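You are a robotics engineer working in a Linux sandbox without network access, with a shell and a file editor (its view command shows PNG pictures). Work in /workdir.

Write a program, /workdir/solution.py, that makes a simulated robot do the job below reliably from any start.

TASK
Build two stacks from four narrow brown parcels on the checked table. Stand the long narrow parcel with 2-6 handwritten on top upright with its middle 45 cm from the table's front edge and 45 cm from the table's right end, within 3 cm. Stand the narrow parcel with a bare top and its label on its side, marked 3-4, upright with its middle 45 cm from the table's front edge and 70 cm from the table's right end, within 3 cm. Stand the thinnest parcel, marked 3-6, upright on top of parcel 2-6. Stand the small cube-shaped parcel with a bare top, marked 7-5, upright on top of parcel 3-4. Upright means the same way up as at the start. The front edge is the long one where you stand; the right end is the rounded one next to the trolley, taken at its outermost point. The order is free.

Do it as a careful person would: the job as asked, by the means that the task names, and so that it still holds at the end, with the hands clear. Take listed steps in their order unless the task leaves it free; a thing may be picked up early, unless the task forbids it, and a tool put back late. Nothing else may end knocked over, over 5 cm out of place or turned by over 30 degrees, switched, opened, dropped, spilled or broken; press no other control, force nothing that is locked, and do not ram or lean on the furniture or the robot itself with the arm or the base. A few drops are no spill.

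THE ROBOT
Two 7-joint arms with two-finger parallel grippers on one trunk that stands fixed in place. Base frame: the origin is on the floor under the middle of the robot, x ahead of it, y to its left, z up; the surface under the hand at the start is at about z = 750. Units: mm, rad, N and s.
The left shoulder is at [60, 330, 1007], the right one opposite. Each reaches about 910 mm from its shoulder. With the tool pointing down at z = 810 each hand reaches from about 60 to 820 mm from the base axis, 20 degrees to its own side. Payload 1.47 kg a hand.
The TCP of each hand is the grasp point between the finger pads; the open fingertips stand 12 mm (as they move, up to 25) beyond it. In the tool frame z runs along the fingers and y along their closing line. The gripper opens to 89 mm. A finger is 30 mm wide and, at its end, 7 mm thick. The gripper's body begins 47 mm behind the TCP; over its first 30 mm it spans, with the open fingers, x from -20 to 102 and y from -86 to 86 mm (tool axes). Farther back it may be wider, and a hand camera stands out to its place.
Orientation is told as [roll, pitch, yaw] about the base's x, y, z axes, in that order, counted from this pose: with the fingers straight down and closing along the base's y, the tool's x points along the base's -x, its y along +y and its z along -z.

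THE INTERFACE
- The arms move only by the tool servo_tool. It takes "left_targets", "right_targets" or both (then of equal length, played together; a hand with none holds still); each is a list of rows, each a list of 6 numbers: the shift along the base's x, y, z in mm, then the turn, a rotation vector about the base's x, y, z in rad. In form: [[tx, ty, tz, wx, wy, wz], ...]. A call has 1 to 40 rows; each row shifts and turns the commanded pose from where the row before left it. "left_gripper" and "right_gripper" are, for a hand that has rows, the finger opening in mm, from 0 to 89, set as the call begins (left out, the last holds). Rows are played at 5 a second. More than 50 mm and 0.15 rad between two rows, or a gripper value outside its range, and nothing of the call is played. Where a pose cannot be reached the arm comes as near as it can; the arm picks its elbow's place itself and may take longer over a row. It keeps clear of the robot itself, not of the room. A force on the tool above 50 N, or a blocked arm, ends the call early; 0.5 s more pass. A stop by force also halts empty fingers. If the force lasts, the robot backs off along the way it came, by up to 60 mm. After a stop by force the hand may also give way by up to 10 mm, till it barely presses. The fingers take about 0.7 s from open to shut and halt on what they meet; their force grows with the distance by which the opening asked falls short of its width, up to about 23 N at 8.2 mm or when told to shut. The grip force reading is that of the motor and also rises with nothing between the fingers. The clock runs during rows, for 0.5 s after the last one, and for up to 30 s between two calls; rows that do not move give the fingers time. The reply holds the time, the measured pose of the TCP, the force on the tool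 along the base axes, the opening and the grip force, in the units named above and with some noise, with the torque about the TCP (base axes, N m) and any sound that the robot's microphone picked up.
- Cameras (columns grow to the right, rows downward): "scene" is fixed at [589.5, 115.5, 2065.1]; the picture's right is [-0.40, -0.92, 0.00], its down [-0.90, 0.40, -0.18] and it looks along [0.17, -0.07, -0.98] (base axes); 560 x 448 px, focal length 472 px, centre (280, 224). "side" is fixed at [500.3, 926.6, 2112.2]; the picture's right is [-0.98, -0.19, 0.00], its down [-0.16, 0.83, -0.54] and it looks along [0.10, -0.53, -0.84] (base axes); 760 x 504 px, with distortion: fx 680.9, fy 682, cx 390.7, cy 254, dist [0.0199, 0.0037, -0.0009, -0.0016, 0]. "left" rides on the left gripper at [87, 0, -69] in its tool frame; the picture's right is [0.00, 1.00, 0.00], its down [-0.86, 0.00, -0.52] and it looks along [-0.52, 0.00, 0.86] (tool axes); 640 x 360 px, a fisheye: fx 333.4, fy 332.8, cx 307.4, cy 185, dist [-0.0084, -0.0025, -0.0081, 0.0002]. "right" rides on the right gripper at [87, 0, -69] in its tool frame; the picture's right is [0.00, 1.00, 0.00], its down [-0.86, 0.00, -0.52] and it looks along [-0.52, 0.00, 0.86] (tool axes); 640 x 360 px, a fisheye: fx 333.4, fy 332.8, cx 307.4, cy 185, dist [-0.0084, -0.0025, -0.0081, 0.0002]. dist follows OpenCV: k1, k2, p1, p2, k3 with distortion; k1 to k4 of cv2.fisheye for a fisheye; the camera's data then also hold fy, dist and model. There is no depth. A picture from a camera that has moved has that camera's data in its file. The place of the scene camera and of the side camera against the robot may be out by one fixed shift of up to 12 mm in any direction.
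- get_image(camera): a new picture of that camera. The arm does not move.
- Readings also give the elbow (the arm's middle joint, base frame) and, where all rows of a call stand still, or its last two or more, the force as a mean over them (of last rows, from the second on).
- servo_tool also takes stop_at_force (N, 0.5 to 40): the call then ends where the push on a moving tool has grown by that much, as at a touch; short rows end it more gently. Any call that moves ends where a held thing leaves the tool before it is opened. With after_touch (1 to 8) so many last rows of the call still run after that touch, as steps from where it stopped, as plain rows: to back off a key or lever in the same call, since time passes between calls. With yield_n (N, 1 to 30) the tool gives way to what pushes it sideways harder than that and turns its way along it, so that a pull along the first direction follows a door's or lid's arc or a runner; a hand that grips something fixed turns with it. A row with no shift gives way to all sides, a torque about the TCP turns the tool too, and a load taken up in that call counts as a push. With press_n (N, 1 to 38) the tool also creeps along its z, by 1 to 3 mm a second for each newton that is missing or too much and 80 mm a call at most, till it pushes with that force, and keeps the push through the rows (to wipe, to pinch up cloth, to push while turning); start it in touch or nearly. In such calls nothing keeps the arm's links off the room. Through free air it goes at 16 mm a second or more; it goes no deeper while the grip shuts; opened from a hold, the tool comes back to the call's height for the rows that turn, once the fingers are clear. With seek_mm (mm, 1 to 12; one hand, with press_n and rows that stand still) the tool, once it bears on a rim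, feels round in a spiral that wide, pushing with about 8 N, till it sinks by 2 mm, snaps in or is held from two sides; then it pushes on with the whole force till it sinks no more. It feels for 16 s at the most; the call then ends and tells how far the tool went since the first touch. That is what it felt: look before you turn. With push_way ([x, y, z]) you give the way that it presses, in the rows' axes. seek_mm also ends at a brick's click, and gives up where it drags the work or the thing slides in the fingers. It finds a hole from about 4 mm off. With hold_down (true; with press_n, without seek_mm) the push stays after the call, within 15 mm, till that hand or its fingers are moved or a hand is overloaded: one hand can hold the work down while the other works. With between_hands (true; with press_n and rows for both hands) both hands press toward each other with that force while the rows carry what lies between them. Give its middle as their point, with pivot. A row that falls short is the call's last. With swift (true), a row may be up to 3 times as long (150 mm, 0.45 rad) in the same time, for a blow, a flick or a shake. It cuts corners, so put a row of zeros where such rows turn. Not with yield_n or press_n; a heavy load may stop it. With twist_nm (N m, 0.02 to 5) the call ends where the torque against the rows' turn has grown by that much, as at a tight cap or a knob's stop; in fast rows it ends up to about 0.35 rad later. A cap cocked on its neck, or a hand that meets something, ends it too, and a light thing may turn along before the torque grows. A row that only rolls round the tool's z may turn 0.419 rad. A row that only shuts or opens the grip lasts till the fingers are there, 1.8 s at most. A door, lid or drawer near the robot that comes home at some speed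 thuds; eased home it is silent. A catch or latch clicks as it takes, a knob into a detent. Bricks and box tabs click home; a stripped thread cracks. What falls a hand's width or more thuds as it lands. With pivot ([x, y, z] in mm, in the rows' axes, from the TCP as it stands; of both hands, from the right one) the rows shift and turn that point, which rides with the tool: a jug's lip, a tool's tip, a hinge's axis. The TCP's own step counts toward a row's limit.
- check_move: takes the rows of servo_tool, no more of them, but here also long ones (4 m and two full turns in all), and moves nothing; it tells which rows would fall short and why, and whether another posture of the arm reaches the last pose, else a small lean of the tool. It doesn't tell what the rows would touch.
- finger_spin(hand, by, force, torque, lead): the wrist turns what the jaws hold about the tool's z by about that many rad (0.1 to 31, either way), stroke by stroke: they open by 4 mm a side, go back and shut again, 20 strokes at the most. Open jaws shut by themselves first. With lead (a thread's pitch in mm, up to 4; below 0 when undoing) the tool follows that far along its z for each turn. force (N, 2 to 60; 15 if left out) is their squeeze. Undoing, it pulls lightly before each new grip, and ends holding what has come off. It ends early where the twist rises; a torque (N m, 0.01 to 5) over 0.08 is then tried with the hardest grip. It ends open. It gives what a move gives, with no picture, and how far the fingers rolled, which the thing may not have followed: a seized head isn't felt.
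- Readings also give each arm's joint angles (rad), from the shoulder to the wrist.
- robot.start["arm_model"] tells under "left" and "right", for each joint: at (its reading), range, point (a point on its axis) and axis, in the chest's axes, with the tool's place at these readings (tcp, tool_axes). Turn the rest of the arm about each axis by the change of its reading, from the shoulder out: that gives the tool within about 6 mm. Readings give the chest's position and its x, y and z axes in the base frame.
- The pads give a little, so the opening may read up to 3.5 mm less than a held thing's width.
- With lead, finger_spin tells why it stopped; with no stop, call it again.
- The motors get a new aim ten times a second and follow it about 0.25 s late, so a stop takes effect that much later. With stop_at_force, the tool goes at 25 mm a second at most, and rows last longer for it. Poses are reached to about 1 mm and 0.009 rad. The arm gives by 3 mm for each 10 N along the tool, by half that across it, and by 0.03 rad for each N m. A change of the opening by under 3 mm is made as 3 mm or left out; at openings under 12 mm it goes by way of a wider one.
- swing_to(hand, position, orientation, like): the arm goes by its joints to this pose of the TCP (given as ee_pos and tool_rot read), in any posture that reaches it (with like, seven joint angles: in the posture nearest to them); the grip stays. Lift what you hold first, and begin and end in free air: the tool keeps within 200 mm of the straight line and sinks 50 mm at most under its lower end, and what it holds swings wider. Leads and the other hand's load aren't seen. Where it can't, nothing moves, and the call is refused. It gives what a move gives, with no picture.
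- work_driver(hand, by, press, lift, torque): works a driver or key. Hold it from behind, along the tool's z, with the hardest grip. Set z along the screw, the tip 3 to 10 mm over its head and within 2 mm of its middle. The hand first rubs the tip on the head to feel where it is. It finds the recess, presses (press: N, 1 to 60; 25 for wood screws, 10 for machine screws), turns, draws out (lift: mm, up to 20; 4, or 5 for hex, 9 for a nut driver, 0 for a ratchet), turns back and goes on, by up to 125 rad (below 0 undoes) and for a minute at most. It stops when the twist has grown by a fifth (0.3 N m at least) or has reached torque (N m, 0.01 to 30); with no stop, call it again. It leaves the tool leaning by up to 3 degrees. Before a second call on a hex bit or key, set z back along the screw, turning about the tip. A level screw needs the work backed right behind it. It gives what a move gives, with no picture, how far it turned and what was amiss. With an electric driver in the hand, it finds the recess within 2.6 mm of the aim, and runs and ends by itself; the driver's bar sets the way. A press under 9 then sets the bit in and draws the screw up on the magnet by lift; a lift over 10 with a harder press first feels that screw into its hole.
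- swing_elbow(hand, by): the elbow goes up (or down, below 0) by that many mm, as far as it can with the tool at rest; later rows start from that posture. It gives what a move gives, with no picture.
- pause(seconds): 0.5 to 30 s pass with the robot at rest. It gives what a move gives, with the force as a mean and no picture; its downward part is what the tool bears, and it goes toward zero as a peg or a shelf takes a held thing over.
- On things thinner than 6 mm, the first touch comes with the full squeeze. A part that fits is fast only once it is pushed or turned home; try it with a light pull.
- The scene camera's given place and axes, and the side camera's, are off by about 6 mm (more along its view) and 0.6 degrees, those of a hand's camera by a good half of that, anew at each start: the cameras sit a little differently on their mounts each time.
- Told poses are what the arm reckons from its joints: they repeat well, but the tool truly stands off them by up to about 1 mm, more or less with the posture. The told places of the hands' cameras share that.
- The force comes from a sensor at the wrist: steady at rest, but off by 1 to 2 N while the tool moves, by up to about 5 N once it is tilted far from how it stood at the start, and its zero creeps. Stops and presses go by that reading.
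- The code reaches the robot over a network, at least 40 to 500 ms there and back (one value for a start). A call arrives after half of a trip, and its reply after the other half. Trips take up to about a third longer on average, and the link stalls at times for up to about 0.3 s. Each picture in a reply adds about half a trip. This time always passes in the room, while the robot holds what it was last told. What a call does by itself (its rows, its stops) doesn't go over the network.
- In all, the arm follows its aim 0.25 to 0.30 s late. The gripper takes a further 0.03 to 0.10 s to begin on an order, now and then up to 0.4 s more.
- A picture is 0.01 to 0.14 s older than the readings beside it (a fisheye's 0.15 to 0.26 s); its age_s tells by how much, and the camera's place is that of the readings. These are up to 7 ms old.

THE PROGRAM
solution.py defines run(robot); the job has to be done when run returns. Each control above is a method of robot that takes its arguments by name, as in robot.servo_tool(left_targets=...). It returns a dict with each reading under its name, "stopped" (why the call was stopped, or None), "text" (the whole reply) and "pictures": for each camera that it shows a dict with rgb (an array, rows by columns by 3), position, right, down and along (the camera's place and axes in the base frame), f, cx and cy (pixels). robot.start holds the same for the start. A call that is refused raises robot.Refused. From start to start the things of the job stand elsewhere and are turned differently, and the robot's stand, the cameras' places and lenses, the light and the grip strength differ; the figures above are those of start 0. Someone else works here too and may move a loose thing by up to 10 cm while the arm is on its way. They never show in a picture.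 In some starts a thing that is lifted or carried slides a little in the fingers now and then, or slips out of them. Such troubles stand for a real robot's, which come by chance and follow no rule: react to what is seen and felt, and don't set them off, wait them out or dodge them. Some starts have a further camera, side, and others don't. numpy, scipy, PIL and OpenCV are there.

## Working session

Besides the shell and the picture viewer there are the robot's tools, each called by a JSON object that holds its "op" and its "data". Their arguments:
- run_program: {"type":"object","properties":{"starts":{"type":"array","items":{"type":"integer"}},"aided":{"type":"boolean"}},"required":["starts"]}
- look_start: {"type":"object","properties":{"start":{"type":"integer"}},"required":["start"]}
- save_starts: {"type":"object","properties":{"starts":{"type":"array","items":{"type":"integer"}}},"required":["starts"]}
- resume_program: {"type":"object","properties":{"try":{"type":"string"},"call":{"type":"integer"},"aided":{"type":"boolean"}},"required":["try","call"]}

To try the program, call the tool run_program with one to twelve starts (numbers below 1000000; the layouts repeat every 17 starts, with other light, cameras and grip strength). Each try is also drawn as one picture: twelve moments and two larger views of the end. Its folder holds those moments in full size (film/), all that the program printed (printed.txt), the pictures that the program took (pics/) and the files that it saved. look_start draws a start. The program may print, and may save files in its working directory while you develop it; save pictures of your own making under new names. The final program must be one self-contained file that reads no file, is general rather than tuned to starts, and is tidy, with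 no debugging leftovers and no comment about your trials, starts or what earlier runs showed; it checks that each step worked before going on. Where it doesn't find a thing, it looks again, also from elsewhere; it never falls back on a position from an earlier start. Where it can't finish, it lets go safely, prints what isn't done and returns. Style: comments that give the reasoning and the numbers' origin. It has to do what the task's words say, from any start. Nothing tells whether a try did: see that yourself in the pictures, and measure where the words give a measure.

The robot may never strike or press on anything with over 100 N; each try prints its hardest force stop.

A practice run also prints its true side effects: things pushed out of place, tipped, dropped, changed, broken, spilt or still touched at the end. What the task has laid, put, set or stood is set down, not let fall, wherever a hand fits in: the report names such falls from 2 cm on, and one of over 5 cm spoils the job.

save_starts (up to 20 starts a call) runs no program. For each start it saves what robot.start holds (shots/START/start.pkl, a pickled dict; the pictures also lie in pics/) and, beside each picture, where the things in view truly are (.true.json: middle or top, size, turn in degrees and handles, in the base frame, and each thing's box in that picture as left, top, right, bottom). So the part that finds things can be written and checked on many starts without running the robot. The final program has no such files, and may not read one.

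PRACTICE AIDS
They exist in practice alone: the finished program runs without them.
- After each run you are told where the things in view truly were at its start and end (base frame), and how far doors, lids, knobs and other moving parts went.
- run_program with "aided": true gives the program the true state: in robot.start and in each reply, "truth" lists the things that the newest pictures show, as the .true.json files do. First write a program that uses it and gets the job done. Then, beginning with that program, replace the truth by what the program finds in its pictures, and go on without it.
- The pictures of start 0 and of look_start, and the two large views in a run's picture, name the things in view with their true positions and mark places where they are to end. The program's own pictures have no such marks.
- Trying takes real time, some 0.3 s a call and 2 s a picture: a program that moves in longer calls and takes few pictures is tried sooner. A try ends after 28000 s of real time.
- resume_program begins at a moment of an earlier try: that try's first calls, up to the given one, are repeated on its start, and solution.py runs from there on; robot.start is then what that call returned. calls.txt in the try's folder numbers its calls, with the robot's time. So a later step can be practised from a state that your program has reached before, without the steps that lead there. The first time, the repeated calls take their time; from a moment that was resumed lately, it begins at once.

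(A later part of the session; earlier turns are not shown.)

View /tmp/s.png

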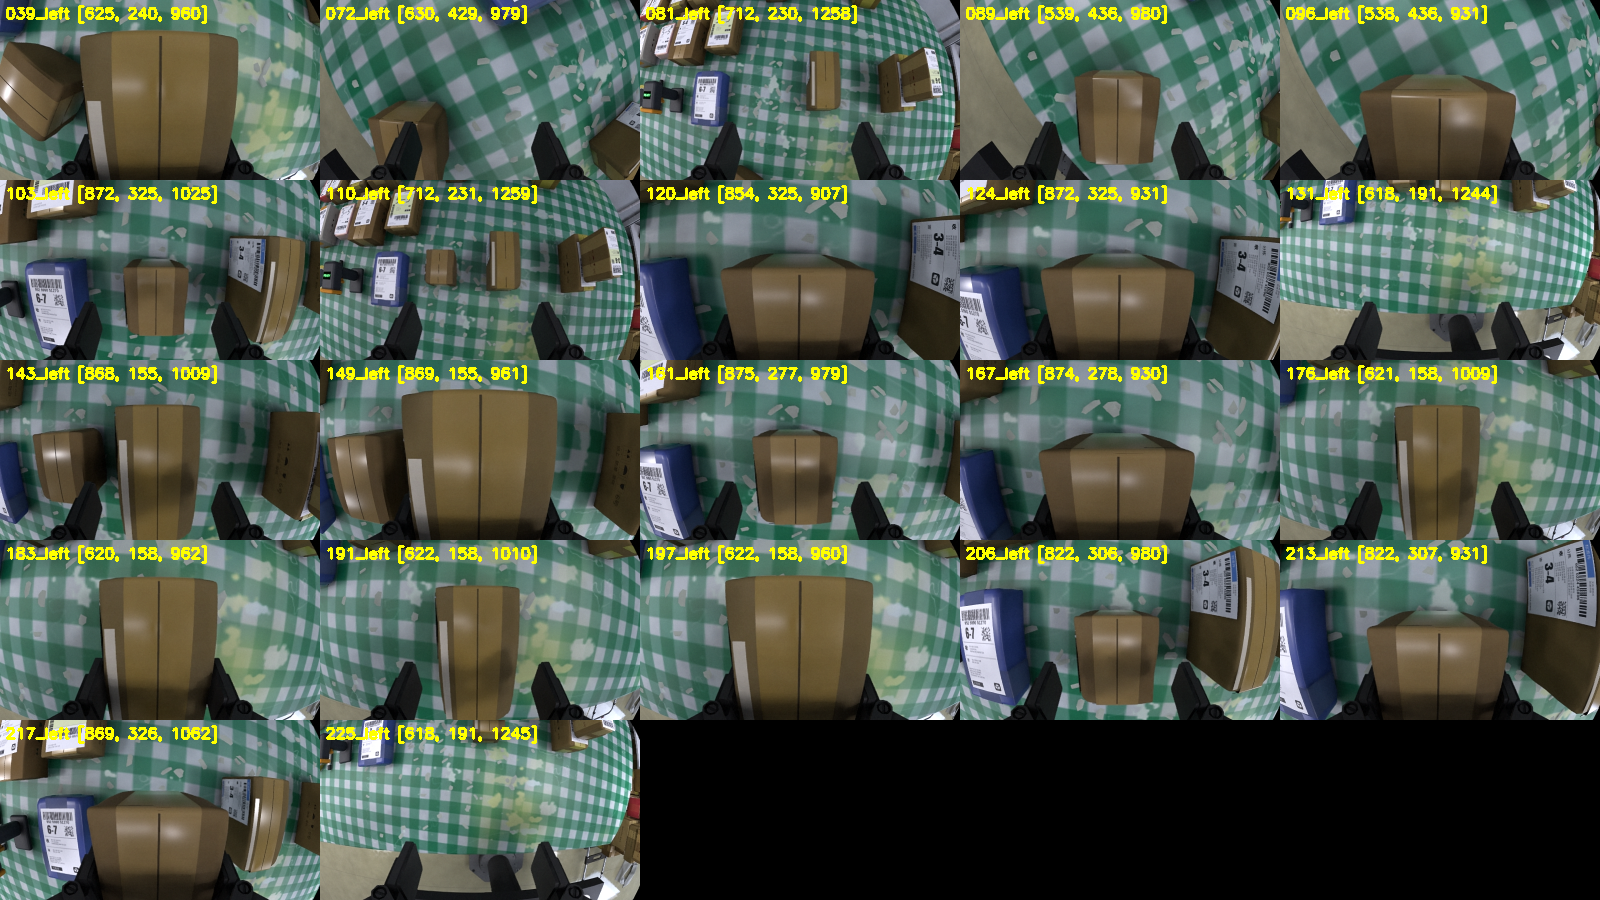

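{"op": "run_program", "data": {"starts": [4013,4014,4015,4016,4017,4018,4019,4020,4021,4022,4023,4024]}}

```text
start 4013: the program ran to its end; ended at 202 s after 111 calls; force stops 0; side effects: none; picture: runs/036_start4013/film.png
truly, at the start (base frame, mm): parcel middle [496.0, -4.0, 810.0], turned -90.0 degrees; sorting table top [910.0, 60.0, 750.0], turned -90.0 degrees; parcel middle [544.0, 192.0, 810.0], turned -90.0 degrees; parcel middle [530.0, -287.0, 810.0], turned 180.0 degrees; parcel middle [485.0, 365.0, 795.0], turned -106.0 degrees
truly, at the end (base frame, mm): parcel middle [758.0, -98.0, 810.0], turned -90.0 degrees; sorting table top [910.0, 60.0, 750.0], turned -90.0 degrees; parcel middle [759.0, 154.0, 810.0], turned -90.0 degrees; parcel middle [758.0, -98.0, 930.0], turned 180.0 degrees; parcel middle [761.0, 153.0, 915.0], turned -90.0 degrees
truly, parts that move: scanner trigger slides from 0 (shut) to 5 (open) mm: -0 at the start, -0 to -0 on the way, -0 at the end
Looking again: parcel 2-6 isn't where it was expected
Parcel 7-5 has slid in the fingers; setting it down for a new grip
Looking again: parcel 7-5 isn't where it was expected
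Both stacks stand in place.

start 4014: the program ran to its end; ended at 153 s after 89 calls; force stops 0; side effects: none; picture: runs/036_start4014/film.png
truly, at the start (base frame, mm): parcel middle [527.0, -69.0, 810.0], turned -90.0 degrees; sorting table top [910.0, 60.0, 750.0], turned -90.0 degrees; parcel middle [506.0, 214.0, 810.0], turned -90.0 degrees; parcel middle [512.0, -201.0, 810.0], turned 171.0 degrees; parcel middle [496.0, 370.0, 795.0], turned 131.0 degrees
truly, at the end (base frame, mm): parcel middle [760.0, -97.0, 810.0], turned -90.0 degrees; sorting table top [910.0, 60.0, 750.0], turned -90.0 degrees; parcel middle [759.0, 152.0, 810.0], turned -90.0 degrees; parcel middle [760.0, -98.0, 930.0], turned 180.0 degrees; parcel middle [760.0, 152.0, 915.0], turned 90.0 degrees
truly, parts that move: scanner trigger slides from 0 (shut) to 5 (open) mm: -0 at the start, -0 to -0 on the way, -0 at the end
Looking again: parcel 3-4 isn't where it was expected
Both stacks stand in place.

start 4015: the program ran to its end; ended at 293 s after 151 calls; force stops 0; side effects: none; picture: runs/036_start4015/film.png
truly, at the start (base frame, mm): parcel middle [612.0, -127.0, 810.0], turned -90.0 degrees; sorting table top [960.0, 10.0, 750.0], turned -90.0 degrees; parcel middle [539.0, 135.0, 810.0], turned -90.0 degrees; parcel middle [584.0, -287.0, 810.0], turned -24.0 degrees; parcel middle [597.0, 269.0, 795.0], turned 174.0 degrees
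truly, at the end (base frame, mm): parcel middle [811.0, -147.0, 810.0], turned -90.0 degrees; sorting table top [960.0, 10.0, 750.0], turned -90.0 degrees; parcel middle [810.0, 102.0, 810.0], turned -90.0 degrees; parcel middle [811.0, -148.0, 930.0], turned 0.0 degrees; parcel middle [812.0, 102.0, 915.0], turned -91.0 degrees
truly, parts that move: scanner trigger slides from 0 (shut) to 5 (open) mm: -0 at the start, -0 to -0 on the way, -0 at the end
Looking again: parcel 2-6 isn't where it was expected
Looking again: parcel 2-6 isn't where it was expected
Parcel 3-6 has slid in the fingers; setting it down for a new grip
Looking again: parcel 3-6 isn't where it was expected
Looking again: stopped in row 6 (left hand): the held thing left the tool; the commanded pose is now the measured one
Both stacks stand in place.

start 4016: the program ran to its end; ended at 174 s after 103 calls; force stops 0; side effects: none; picture: runs/036_start4016/film.png
truly, at the start (base frame, mm): parcel middle [612.0, -37.0, 810.0], turned -90.0 degrees; sorting table top [1010.0, 60.0, 750.0], turned -90.0 degrees; parcel middle [641.0, 132.0, 810.0], turned -90.0 degrees; parcel middle [622.0, -184.0, 810.0], turned 36.0 degrees; parcel middle [590.0, 406.0, 795.0], turned 69.0 degrees
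truly, at the end (base frame, mm): parcel middle [860.0, -97.0, 810.0], turned -90.0 degrees; sorting table top [1010.0, 60.0, 750.0], turned -90.0 degrees; parcel middle [861.0, 155.0, 810.0], turned -90.0 degrees; parcel middle [859.0, -97.0, 930.0], turned 1.0 degrees; parcel middle [862.0, 155.0, 915.0], turned 89.0 degrees
truly, parts that move: scanner trigger slides from 0 (shut) to 5 (open) mm: -0 at the start, -0 to -0 on the way, -0 at the end
Looking again: parcel 3-4 isn't where it was expected
Parcel 3-6 has slid in the fingers; setting it down for a new grip
Both stacks stand in place.

start 4017: the program ran to its end; ended at 139 s after 81 calls; force stops 0; side effects: none; picture: runs/036_start4017/film.png
truly, at the start (base frame, mm): parcel middle [540.0, 32.0, 810.0], turned -90.0 degrees; sorting table top [960.0, 110.0, 750.0], turned -90.0 degrees; parcel middle [598.0, 229.0, 810.0], turned -90.0 degrees; parcel middle [599.0, -143.0, 810.0], turned -140.0 degrees; parcel middle [566.0, 436.0, 795.0], turned -37.0 degrees
truly, at the end (base frame, mm): parcel middle [810.0, -46.0, 810.0], turned -90.0 degrees; sorting table top [960.0, 110.0, 750.0], turned -90.0 degrees; parcel middle [811.0, 202.0, 810.0], turned -91.0 degrees; parcel middle [810.0, -46.0, 930.0], turned -180.0 degrees; parcel middle [812.0, 202.0, 915.0], turned -91.0 degrees
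truly, parts that move: scanner trigger slides from 0 (shut) to 5 (open) mm: -0 at the start, -0 to -0 on the way, -0 at the end
Both stacks stand in place.

start 4018: the program ran to its end; ended at 132 s after 82 calls; force stops 0; side effects: none; picture: runs/036_start4018/film.png
truly, at the start (base frame, mm): parcel middle [569.0, -156.0, 810.0], turned -90.0 degrees; sorting table top [960.0, 60.0, 750.0], turned -90.0 degrees; parcel middle [575.0, 163.0, 810.0], turned -90.0 degrees; parcel middle [580.0, -276.0, 810.0], turned 147.0 degrees; parcel middle [526.0, 338.0, 795.0], turned -129.0 degrees
truly, at the end (base frame, mm): parcel middle [811.0, -96.0, 810.0], turned -90.0 degrees; sorting table top [960.0, 60.0, 750.0], turned -90.0 degrees; parcel middle [810.0, 155.0, 810.0], turned -90.0 degrees; parcel middle [810.0, -97.0, 930.0], turned -180.0 degrees; parcel middle [812.0, 155.0, 915.0], turned -90.0 degrees
truly, parts that move: scanner trigger slides from 0 (shut) to 5 (open) mm: -0 at the start, -0 to -0 on the way, -0 at the end
Both stacks stand in place.

start 4019: the program ran to its end; ended at 269 s after 183 calls; force stops 0; side effects: none; picture: runs/036_start4019/film.png
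truly, at the start (base frame, mm): parcel middle [612.0, -24.0, 810.0], turned -90.0 degrees; sorting table top [960.0, 60.0, 750.0], turned -90.0 degrees; parcel middle [590.0, 141.0, 810.0], turned -90.0 degrees; parcel middle [568.0, -244.0, 810.0], turned -60.0 degrees; parcel middle [579.0, 423.0, 795.0], turned 32.0 degrees
truly, at the end (base frame, mm): parcel middle [810.0, -99.0, 810.0], turned -90.0 degrees; sorting table top [960.0, 60.0, 750.0], turned -90.0 degrees; parcel middle [810.0, 153.0, 810.0], turned -90.0 degrees; parcel middle [812.0, -99.0, 930.0], turned 0.0 degrees; parcel middle [812.0, 153.0, 915.0], turned 90.0 degrees
truly, parts that move: scanner trigger slides from 0 (shut) to 5 (open) mm: -0 at the start, -0 to -0 on the way, -0 at the end
Looking again: parcel 3-4 isn't where it was expected
Parcel 3-6 has slid in the fingers; setting it down for a new grip
Looking again: stopped in row 5 (left hand): the held thing left the tool; the commanded pose is now the measured one
Both stacks stand in place.

start 4020: the program ran to its end; ended at 159 s after 82 calls; force stops 0; side effects: none; picture: runs/036_start4020/film.png
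truly, at the start (base frame, mm): parcel middle [610.0, -171.0, 810.0], turned -90.0 degrees; sorting table top [960.0, 10.0, 750.0], turned -90.0 degrees; parcel middle [614.0, 88.0, 810.0], turned -90.0 degrees; parcel middle [598.0, -340.0, 810.0], turned -15.0 degrees; parcel middle [585.0, 339.0, 795.0], turned -179.0 degrees
truly, at the end (base frame, mm): parcel middle [809.0, -143.0, 810.0], turned -90.0 degrees; sorting table top [960.0, 10.0, 750.0], turned -90.0 degrees; parcel middle [811.0, 106.0, 810.0], turned -90.0 degrees; parcel middle [810.0, -142.0, 930.0], turned 0.0 degrees; parcel middle [810.0, 103.0, 915.0], turned -90.0 degrees
truly, parts that move: scanner trigger slides from 0 (shut) to 5 (open) mm: -0 at the start, -0 to -0 on the way, -0 at the end
Both stacks stand in place.

start 4021: the program ran to its end; ended at 141 s after 80 calls; force stops 0; side effects: none; picture: runs/036_start4021/film.png
truly, at the start (base frame, mm): parcel middle [580.0, -33.0, 810.0], turned -90.0 degrees; sorting table top [960.0, 10.0, 750.0], turned -90.0 degrees; parcel middle [586.0, 153.0, 810.0], turned -90.0 degrees; parcel middle [564.0, -266.0, 810.0], turned 54.0 degrees; parcel middle [573.0, 374.0, 795.0], turned 90.0 degrees
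truly, at the end (base frame, mm): parcel middle [810.0, -146.0, 810.0], turned -91.0 degrees; sorting table top [960.0, 10.0, 750.0], turned -90.0 degrees; parcel middle [809.0, 104.0, 810.0], turned -90.0 degrees; parcel middle [809.0, -146.0, 930.0], turned 0.0 degrees; parcel middle [811.0, 103.0, 915.0], turned 89.0 degrees
truly, parts that move: scanner trigger slides from 0 (shut) to 5 (open) mm: -0 at the start, -0 to -0 on the way, -0 at the end
Both stacks stand in place.

start 4022: the program ran to its end; ended at 215 s after 140 calls; force stops 0; side effects: none; picture: runs/036_start4022/film.png
truly, at the start (base frame, mm): parcel middle [604.0, -33.0, 810.0], turned -90.0 degrees; sorting table top [1010.0, 60.0, 750.0], turned -90.0 degrees; parcel middle [620.0, 182.0, 810.0], turned -90.0 degrees; parcel middle [610.0, -209.0, 810.0], turned 178.0 degrees; parcel middle [569.0, 349.0, 795.0], turned 44.0 degrees
truly, at the end (base frame, mm): parcel middle [859.0, -94.0, 810.0], turned -90.0 degrees; sorting table top [1010.0, 60.0, 750.0], turned -90.0 degrees; parcel middle [859.0, 155.0, 810.0], turned -90.0 degrees; parcel middle [860.0, -96.0, 930.0], turned 180.0 degrees; parcel middle [859.0, 155.0, 915.0], turned 90.0 degrees
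truly, parts that move: scanner trigger slides from 0 (shut) to 5 (open) mm: -0 at the start, -0 to -0 on the way, -0 at the end
Looking again: parcel 3-4 isn't where it was expected
Parcel 3-4 has slid in the fingers; setting it down for a new grip
Parcel 3-6 has slid in the fingers; setting it down for a new grip
Parcel 7-5 has slid in the fingers; setting it down for a new grip
Looking again: parcel 7-5 isn't where it was expected
Both stacks stand in place.

start 4023: the program ran to its end; ended at 163 s after 90 calls; force stops 0; side effects: none; picture: runs/036_start4023/film.png
truly, at the start (base frame, mm): parcel middle [609.0, -25.0, 810.0], turned -90.0 degrees; sorting table top [960.0, 10.0, 750.0], turned -90.0 degrees; parcel middle [607.0, 130.0, 810.0], turned -90.0 degrees; parcel middle [589.0, -280.0, 810.0], turned 57.0 degrees; parcel middle [601.0, 374.0, 795.0], turned -60.0 degrees
truly, at the end (base frame, mm): parcel middle [810.0, -145.0, 810.0], turned -90.0 degrees; sorting table top [960.0, 10.0, 750.0], turned -90.0 degrees; parcel middle [809.0, 105.0, 810.0], turned -90.0 degrees; parcel middle [809.0, -145.0, 930.0], turned 0.0 degrees; parcel middle [809.0, 104.0, 915.0], turned -91.0 degrees
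truly, parts that move: scanner trigger slides from 0 (shut) to 5 (open) mm: -0 at the start, -0 to -0 on the way, -0 at the end
Looking again: parcel 2-6 isn't where it was expected
Both stacks stand in place.

start 4024: the program ran to its end; ended at 142 s after 88 calls; force stops 0; side effects: none; picture: runs/036_start4024/film.png
truly, at the start (base frame, mm): parcel middle [559.0, -140.0, 810.0], turned -90.0 degrees; sorting table top [910.0, 60.0, 750.0], turned -90.0 degrees; parcel middle [527.0, 123.0, 810.0], turned -90.0 degrees; parcel middle [548.0, -281.0, 810.0], turned -101.0 degrees; parcel middle [569.0, 344.0, 795.0], turned 46.0 degrees
truly, at the end (base frame, mm): parcel middle [762.0, -96.0, 810.0], turned -90.0 degrees; sorting table top [910.0, 60.0, 750.0], turned -90.0 degrees; parcel middle [761.0, 154.0, 810.0], turned -90.0 degrees; parcel middle [759.0, -96.0, 930.0], turned -180.0 degrees; parcel middle [762.0, 154.0, 915.0], turned 89.0 degrees
truly, parts that move: scanner trigger slides from 0 (shut) to 5 (open) mm: -0 at the start, -0 to -0 on the way, -0 at the end
Looking again: parcel 2-6 isn't where it was expected
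Both stacks stand in place.
```

{"op": "run_program", "data": {"starts": [51233,62871,73519,84002,95466,106731,217904,328155,439620,540387,651948,762013]}}

```text
start 51233: the program ran to its end; ended at 138 s after 79 calls; force stops 0; side effects: none; picture: runs/037_start51233/film.png
truly, at the start (base frame, mm): parcel middle [559.0, -140.0, 810.0], turned -90.0 degrees; sorting table top [910.0, 60.0, 750.0], turned -90.0 degrees; parcel middle [527.0, 123.0, 810.0], turned -90.0 degrees; parcel middle [548.0, -281.0, 810.0], turned -101.0 degrees; parcel middle [569.0, 344.0, 795.0], turned 46.0 degrees
truly, at the end (base frame, mm): parcel middle [760.0, -100.0, 810.0], turned -91.0 degrees; sorting table top [910.0, 60.0, 750.0], turned -90.0 degrees; parcel middle [759.0, 150.0, 810.0], turned -90.0 degrees; parcel middle [759.0, -101.0, 930.0], turned 180.0 degrees; parcel middle [761.0, 150.0, 915.0], turned 90.0 degrees
truly, parts that move: scanner trigger slides from 0 (shut) to 5 (open) mm: -0 at the start, -0 to -0 on the way, -0 at the end
Both stacks stand in place.

start 62871: the program ran to its end; ended at 133 s after 81 calls; force stops 0; side effects: none; picture: runs/037_start62871/film.png
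truly, at the start (base frame, mm): parcel middle [540.0, 32.0, 810.0], turned -90.0 degrees; sorting table top [960.0, 110.0, 750.0], turned -90.0 degrees; parcel middle [598.0, 229.0, 810.0], turned -90.0 degrees; parcel middle [599.0, -143.0, 810.0], turned -140.0 degrees; parcel middle [566.0, 436.0, 795.0], turned -37.0 degrees
truly, at the end (base frame, mm): parcel middle [810.0, -48.0, 810.0], turned -91.0 degrees; sorting table top [960.0, 110.0, 750.0], turned -90.0 degrees; parcel middle [810.0, 203.0, 810.0], turned -90.0 degrees; parcel middle [810.0, -50.0, 930.0], turned 179.0 degrees; parcel middle [811.0, 205.0, 915.0], turned -91.0 degrees
truly, parts that move: scanner trigger slides from 0 (shut) to 5 (open) mm: -0 at the start, -0 to -0 on the way, -0 at the end
Both stacks stand in place.

start 73519: the program ran to its end; ended at 164 s after 81 calls; force stops 0; side effects: none; picture: runs/037_start73519/film.png
truly, at the start (base frame, mm): parcel middle [609.0, -25.0, 810.0], turned -90.0 degrees; sorting table top [960.0, 10.0, 750.0], turned -90.0 degrees; parcel middle [607.0, 130.0, 810.0], turned -90.0 degrees; parcel middle [589.0, -280.0, 810.0], turned 57.0 degrees; parcel middle [601.0, 374.0, 795.0], turned -60.0 degrees
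truly, at the end (base frame, mm): parcel middle [809.0, -146.0, 810.0], turned -90.0 degrees; sorting table top [960.0, 10.0, 750.0], turned -90.0 degrees; parcel middle [810.0, 103.0, 810.0], turned -90.0 degrees; parcel middle [810.0, -147.0, 930.0], turned 0.0 degrees; parcel middle [811.0, 101.0, 915.0], turned -90.0 degrees
truly, parts that move: scanner trigger slides from 0 (shut) to 5 (open) mm: -0 at the start, -0 to -0 on the way, -0 at the end
Both stacks stand in place.

start 84002: the program ran to its end; ended at 153 s after 99 calls; force stops 0; side effects: none; picture: runs/037_start84002/film.png
truly, at the start (base frame, mm): parcel middle [540.0, 32.0, 810.0], turned -90.0 degrees; sorting table top [960.0, 110.0, 750.0], turned -90.0 degrees; parcel middle [598.0, 229.0, 810.0], turned -90.0 degrees; parcel middle [599.0, -143.0, 810.0], turned -140.0 degrees; parcel middle [566.0, 436.0, 795.0], turned -37.0 degrees
truly, at the end (base frame, mm): parcel middle [811.0, -46.0, 810.0], turned -90.0 degrees; sorting table top [960.0, 110.0, 750.0], turned -90.0 degrees; parcel middle [811.0, 204.0, 810.0], turned -90.0 degrees; parcel middle [811.0, -47.0, 930.0], turned -180.0 degrees; parcel middle [814.0, 203.0, 915.0], turned -91.0 degrees
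truly, parts that move: scanner trigger slides from 0 (shut) to 5 (open) mm: -0 at the start, -0 to -0 on the way, -0 at the end
Parcel 3-6 has slid in the fingers; setting it down for a new grip
Both stacks stand in place.

start 95466: the program ran to its end; ended at 173 s after 93 calls; force stops 0; side effects: none; picture: runs/037_start95466/film.png
truly, at the start (base frame, mm): parcel middle [609.0, -25.0, 810.0], turned -90.0 degrees; sorting table top [960.0, 10.0, 750.0], turned -90.0 degrees; parcel middle [607.0, 130.0, 810.0], turned -90.0 degrees; parcel middle [589.0, -280.0, 810.0], turned 57.0 degrees; parcel middle [601.0, 374.0, 795.0], turned -60.0 degrees
truly, at the end (base frame, mm): parcel middle [811.0, -145.0, 810.0], turned -90.0 degrees; sorting table top [960.0, 10.0, 750.0], turned -90.0 degrees; parcel middle [809.0, 105.0, 810.0], turned -90.0 degrees; parcel middle [810.0, -145.0, 930.0], turned 0.0 degrees; parcel middle [810.0, 105.0, 915.0], turned -91.0 degrees
truly, parts that move: scanner trigger slides from 0 (shut) to 5 (open) mm: -0 at the start, -0 to -0 on the way, -0 at the end
Parcel 3-4 has slid in the fingers; setting it down for a new grip
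Both stacks stand in place.

start 106731: the program ran to its end; ended at 145 s after 91 calls; force stops 0; side effects: none; picture: runs/037_start106731/film.png
truly, at the start (base frame, mm): parcel middle [540.0, 32.0, 810.0], turned -90.0 degrees; sorting table top [960.0, 110.0, 750.0], turned -90.0 degrees; parcel middle [598.0, 229.0, 810.0], turned -90.0 degrees; parcel middle [599.0, -143.0, 810.0], turned -140.0 degrees; parcel middle [566.0, 436.0, 795.0], turned -37.0 degrees
truly, at the end (base frame, mm): parcel middle [811.0, -48.0, 810.0], turned -90.0 degrees; sorting table top [960.0, 110.0, 750.0], turned -90.0 degrees; parcel middle [811.0, 204.0, 810.0], turned -90.0 degrees; parcel middle [811.0, -48.0, 930.0], turned 180.0 degrees; parcel middle [811.0, 205.0, 915.0], turned -90.0 degrees
truly, parts that move: scanner trigger slides from 0 (shut) to 5 (open) mm: -0 at the start, -0 to -0 on the way, -0 at the end
Looking again: parcel 2-6 isn't where it was expected
Both stacks stand in place.

start 217904: the program ran to its end; ended at 147 s after 82 calls; force stops 0; side effects: none; picture: runs/037_start217904/film.png
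truly, at the start (base frame, mm): parcel middle [555.0, -52.0, 810.0], turned -90.0 degrees; sorting table top [910.0, 110.0, 750.0], turned -90.0 degrees; parcel middle [542.0, 200.0, 810.0], turned -90.0 degrees; parcel middle [539.0, -204.0, 810.0], turned 12.0 degrees; parcel middle [509.0, 404.0, 795.0], turned -2.0 degrees
truly, at the end (base frame, mm): parcel middle [759.0, -44.0, 810.0], turned -90.0 degrees; sorting table top [910.0, 110.0, 750.0], turned -90.0 degrees; parcel middle [760.0, 207.0, 810.0], turned -90.0 degrees; parcel middle [758.0, -44.0, 930.0], turned 0.0 degrees; parcel middle [762.0, 206.0, 915.0], turned -90.0 degrees
truly, parts that move: scanner trigger slides from 0 (shut) to 5 (open) mm: -0 at the start, -0 to -0 on the way, -0 at the end
Both stacks stand in place.

start 328155: the program ran to its end; ended at 248 s after 141 calls; force stops 0; side effects: none; picture: runs/037_start328155/film.png
truly, at the start (base frame, mm): parcel middle [612.0, -37.0, 810.0], turned -90.0 degrees; sorting table top [1010.0, 60.0, 750.0], turned -90.0 degrees; parcel middle [641.0, 132.0, 810.0], turned -90.0 degrees; parcel middle [622.0, -184.0, 810.0], turned 36.0 degrees; parcel middle [590.0, 406.0, 795.0], turned 69.0 degrees
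truly, at the end (base frame, mm): parcel middle [857.0, -96.0, 810.0], turned -91.0 degrees; sorting table top [1010.0, 60.0, 750.0], turned -90.0 degrees; parcel middle [860.0, 155.0, 810.0], turned -90.0 degrees; parcel middle [860.0, -96.0, 930.0], turned 1.0 degrees; parcel middle [859.0, 154.0, 915.0], turned 90.0 degrees
truly, parts that move: scanner trigger slides from 0 (shut) to 5 (open) mm: -0 at the start, -0 to -0 on the way, -0 at the end
Parcel 2-6 has slid in the fingers; setting it down for a new grip
Looking again: parcel 2-6 isn't where it was expected
Parcel 2-6 has slid in the fingers; setting it down for a new grip
Parcel 7-5 has slid in the fingers; setting it down for a new grip
Looking again: parcel 7-5 isn't where it was expected
Both stacks stand in place.

start 439620: the program ran to its end; ended at 129 s after 79 calls; force stops 0; side effects: none; picture: runs/037_start439620/film.png
truly, at the start (base frame, mm): parcel middle [584.0, -19.0, 810.0], turned -90.0 degrees; sorting table top [960.0, 60.0, 750.0], turned -90.0 degrees; parcel middle [565.0, 239.0, 810.0], turned -90.0 degrees; parcel middle [568.0, -224.0, 810.0], turned -43.0 degrees; parcel middle [599.0, 379.0, 795.0], turned -33.0 degrees
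truly, at the end (base frame, mm): parcel middle [807.0, -96.0, 810.0], turned -90.0 degrees; sorting table top [960.0, 60.0, 750.0], turned -90.0 degrees; parcel middle [809.0, 155.0, 810.0], turned -91.0 degrees; parcel middle [806.0, -96.0, 930.0], turned 0.0 degrees; parcel middle [811.0, 155.0, 915.0], turned -91.0 degrees
truly, parts that move: scanner trigger slides from 0 (shut) to 5 (open) mm: -0 at the start, -0 to -0 on the way, -0 at the end
Both stacks stand in place.

start 540387: the program ran to its end; ended at 135 s after 79 calls; force stops 0; side effects: none; picture: runs/037_start540387/film.png
truly, at the start (base frame, mm): parcel middle [610.0, -171.0, 810.0], turned -90.0 degrees; sorting table top [960.0, 10.0, 750.0], turned -90.0 degrees; parcel middle [614.0, 88.0, 810.0], turned -90.0 degrees; parcel middle [598.0, -340.0, 810.0], turned -15.0 degrees; parcel middle [585.0, 339.0, 795.0], turned -179.0 degrees
truly, at the end (base frame, mm): parcel middle [811.0, -144.0, 810.0], turned -91.0 degrees; sorting table top [960.0, 10.0, 750.0], turned -90.0 degrees; parcel middle [806.0, 105.0, 810.0], turned -90.0 degrees; parcel middle [811.0, -146.0, 930.0], turned 0.0 degrees; parcel middle [806.0, 106.0, 915.0], turned -90.0 degrees
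truly, parts that move: scanner trigger slides from 0 (shut) to 5 (open) mm: -0 at the start, -0 to -0 on the way, -0 at the end
Both stacks stand in place.

start 651948: the program ran to its end; ended at 134 s after 78 calls; force stops 0; side effects: none; picture: runs/037_start651948/film.png
truly, at the start (base frame, mm): parcel middle [555.0, -52.0, 810.0], turned -90.0 degrees; sorting table top [910.0, 110.0, 750.0], turned -90.0 degrees; parcel middle [542.0, 200.0, 810.0], turned -90.0 degrees; parcel middle [539.0, -204.0, 810.0], turned 12.0 degrees; parcel middle [509.0, 404.0, 795.0], turned -2.0 degrees
truly, at the end (base frame, mm): parcel middle [759.0, -46.0, 810.0], turned -90.0 degrees; sorting table top [910.0, 110.0, 750.0], turned -90.0 degrees; parcel middle [759.0, 205.0, 810.0], turned -90.0 degrees; parcel middle [759.0, -46.0, 930.0], turned 0.0 degrees; parcel middle [761.0, 205.0, 915.0], turned -90.0 degrees
truly, parts that move: scanner trigger slides from 0 (shut) to 5 (open) mm: -0 at the start, -0 to -0 on the way, -0 at the end
Both stacks stand in place.

start 762013: the program ran to its end; ended at 161 s after 102 calls; force stops 0; side effects: none; picture: runs/037_start762013/film.png
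truly, at the start (base frame, mm): parcel middle [540.0, 32.0, 810.0], turned -90.0 degrees; sorting table top [960.0, 110.0, 750.0], turned -90.0 degrees; parcel middle [598.0, 229.0, 810.0], turned -90.0 degrees; parcel middle [599.0, -143.0, 810.0], turned -140.0 degrees; parcel middle [566.0, 436.0, 795.0], turned -37.0 degrees
truly, at the end (base frame, mm): parcel middle [810.0, -48.0, 810.0], turned -90.0 degrees; sorting table top [960.0, 110.0, 750.0], turned -90.0 degrees; parcel middle [811.0, 202.0, 810.0], turned -90.0 degrees; parcel middle [809.0, -48.0, 930.0], turned 180.0 degrees; parcel middle [813.0, 201.0, 915.0], turned -90.0 degrees
truly, parts that move: scanner trigger slides from 0 (shut) to 5 (open) mm: -0 at the start, -0 to -0 on the way, -0 at the end
Looking again: stopped in row 6 (left hand): the held thing left the tool; the commanded pose is now the measured one
Both stacks stand in place.
```

```bash
cd /workdir && cmp dev/core.py solution.py && for d in runs/03[567]_*; do cmp -s $d/solution.py solution.py || echo differs $d; done; grep -nE "open\(|pickle|truth|import os" solution.py; for p in "has slid" "left the tool" "isn't where" "Both stacks"; do echo "$p: $(cat runs/03[567]_*/printed.txt | grep -c "$p") in $(grep -l "$p" runs/03[567]_*/printed.txt | wc -l) tries"; done; cat runs/03[567]_*/printed.txt | grep -vE "has slid|left the tool|isn't where|Both stacks"
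```

```text
has slid: 15 in 10 tries
left the tool: 4 in 4 tries
isn't where: 23 in 15 tries
Both stacks: 36 in 36 tries
```

View /workdir/runs/037_start762013/film.png

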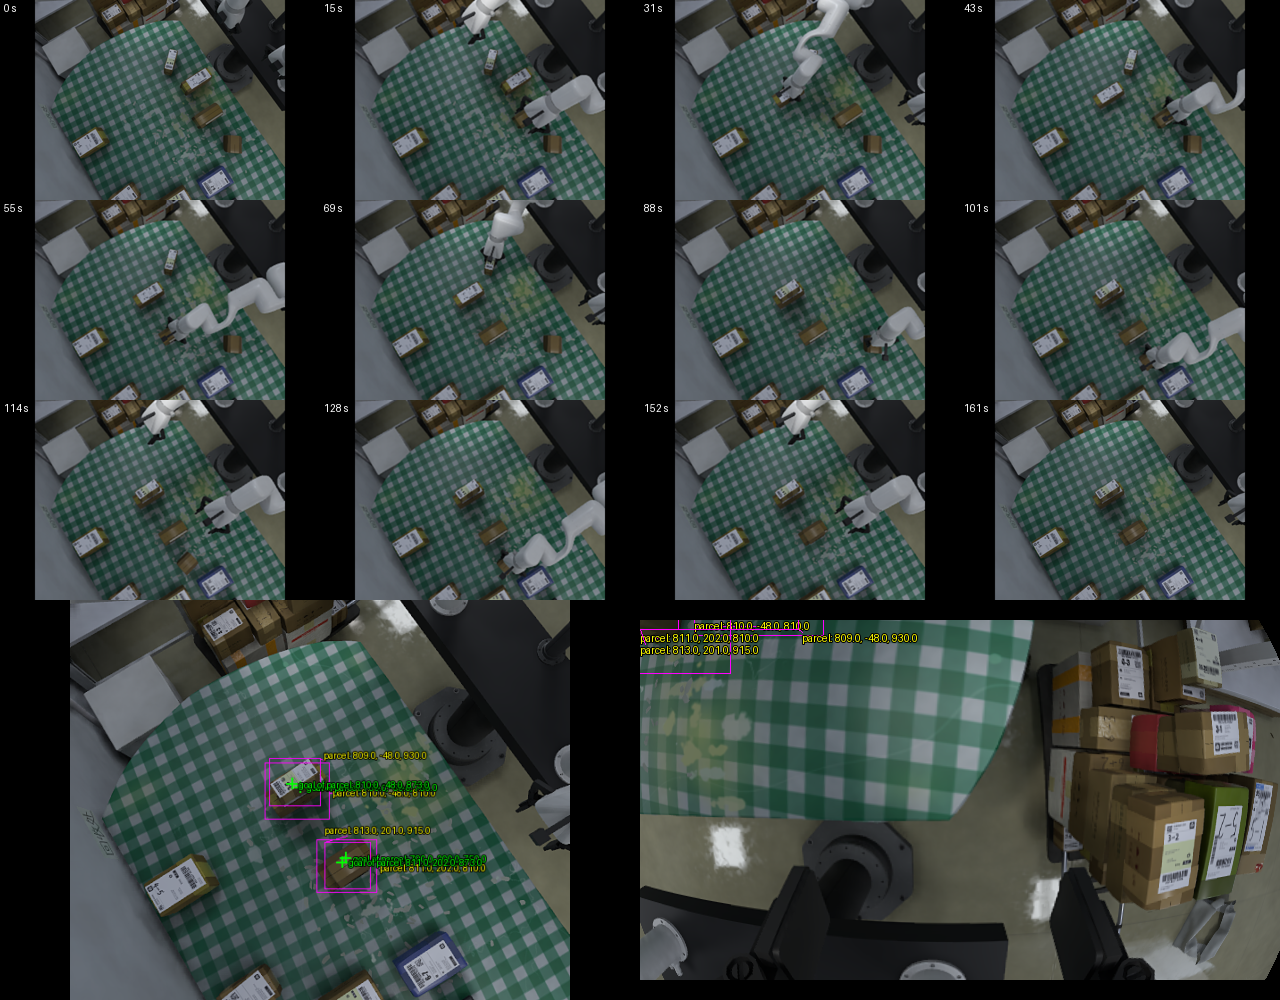

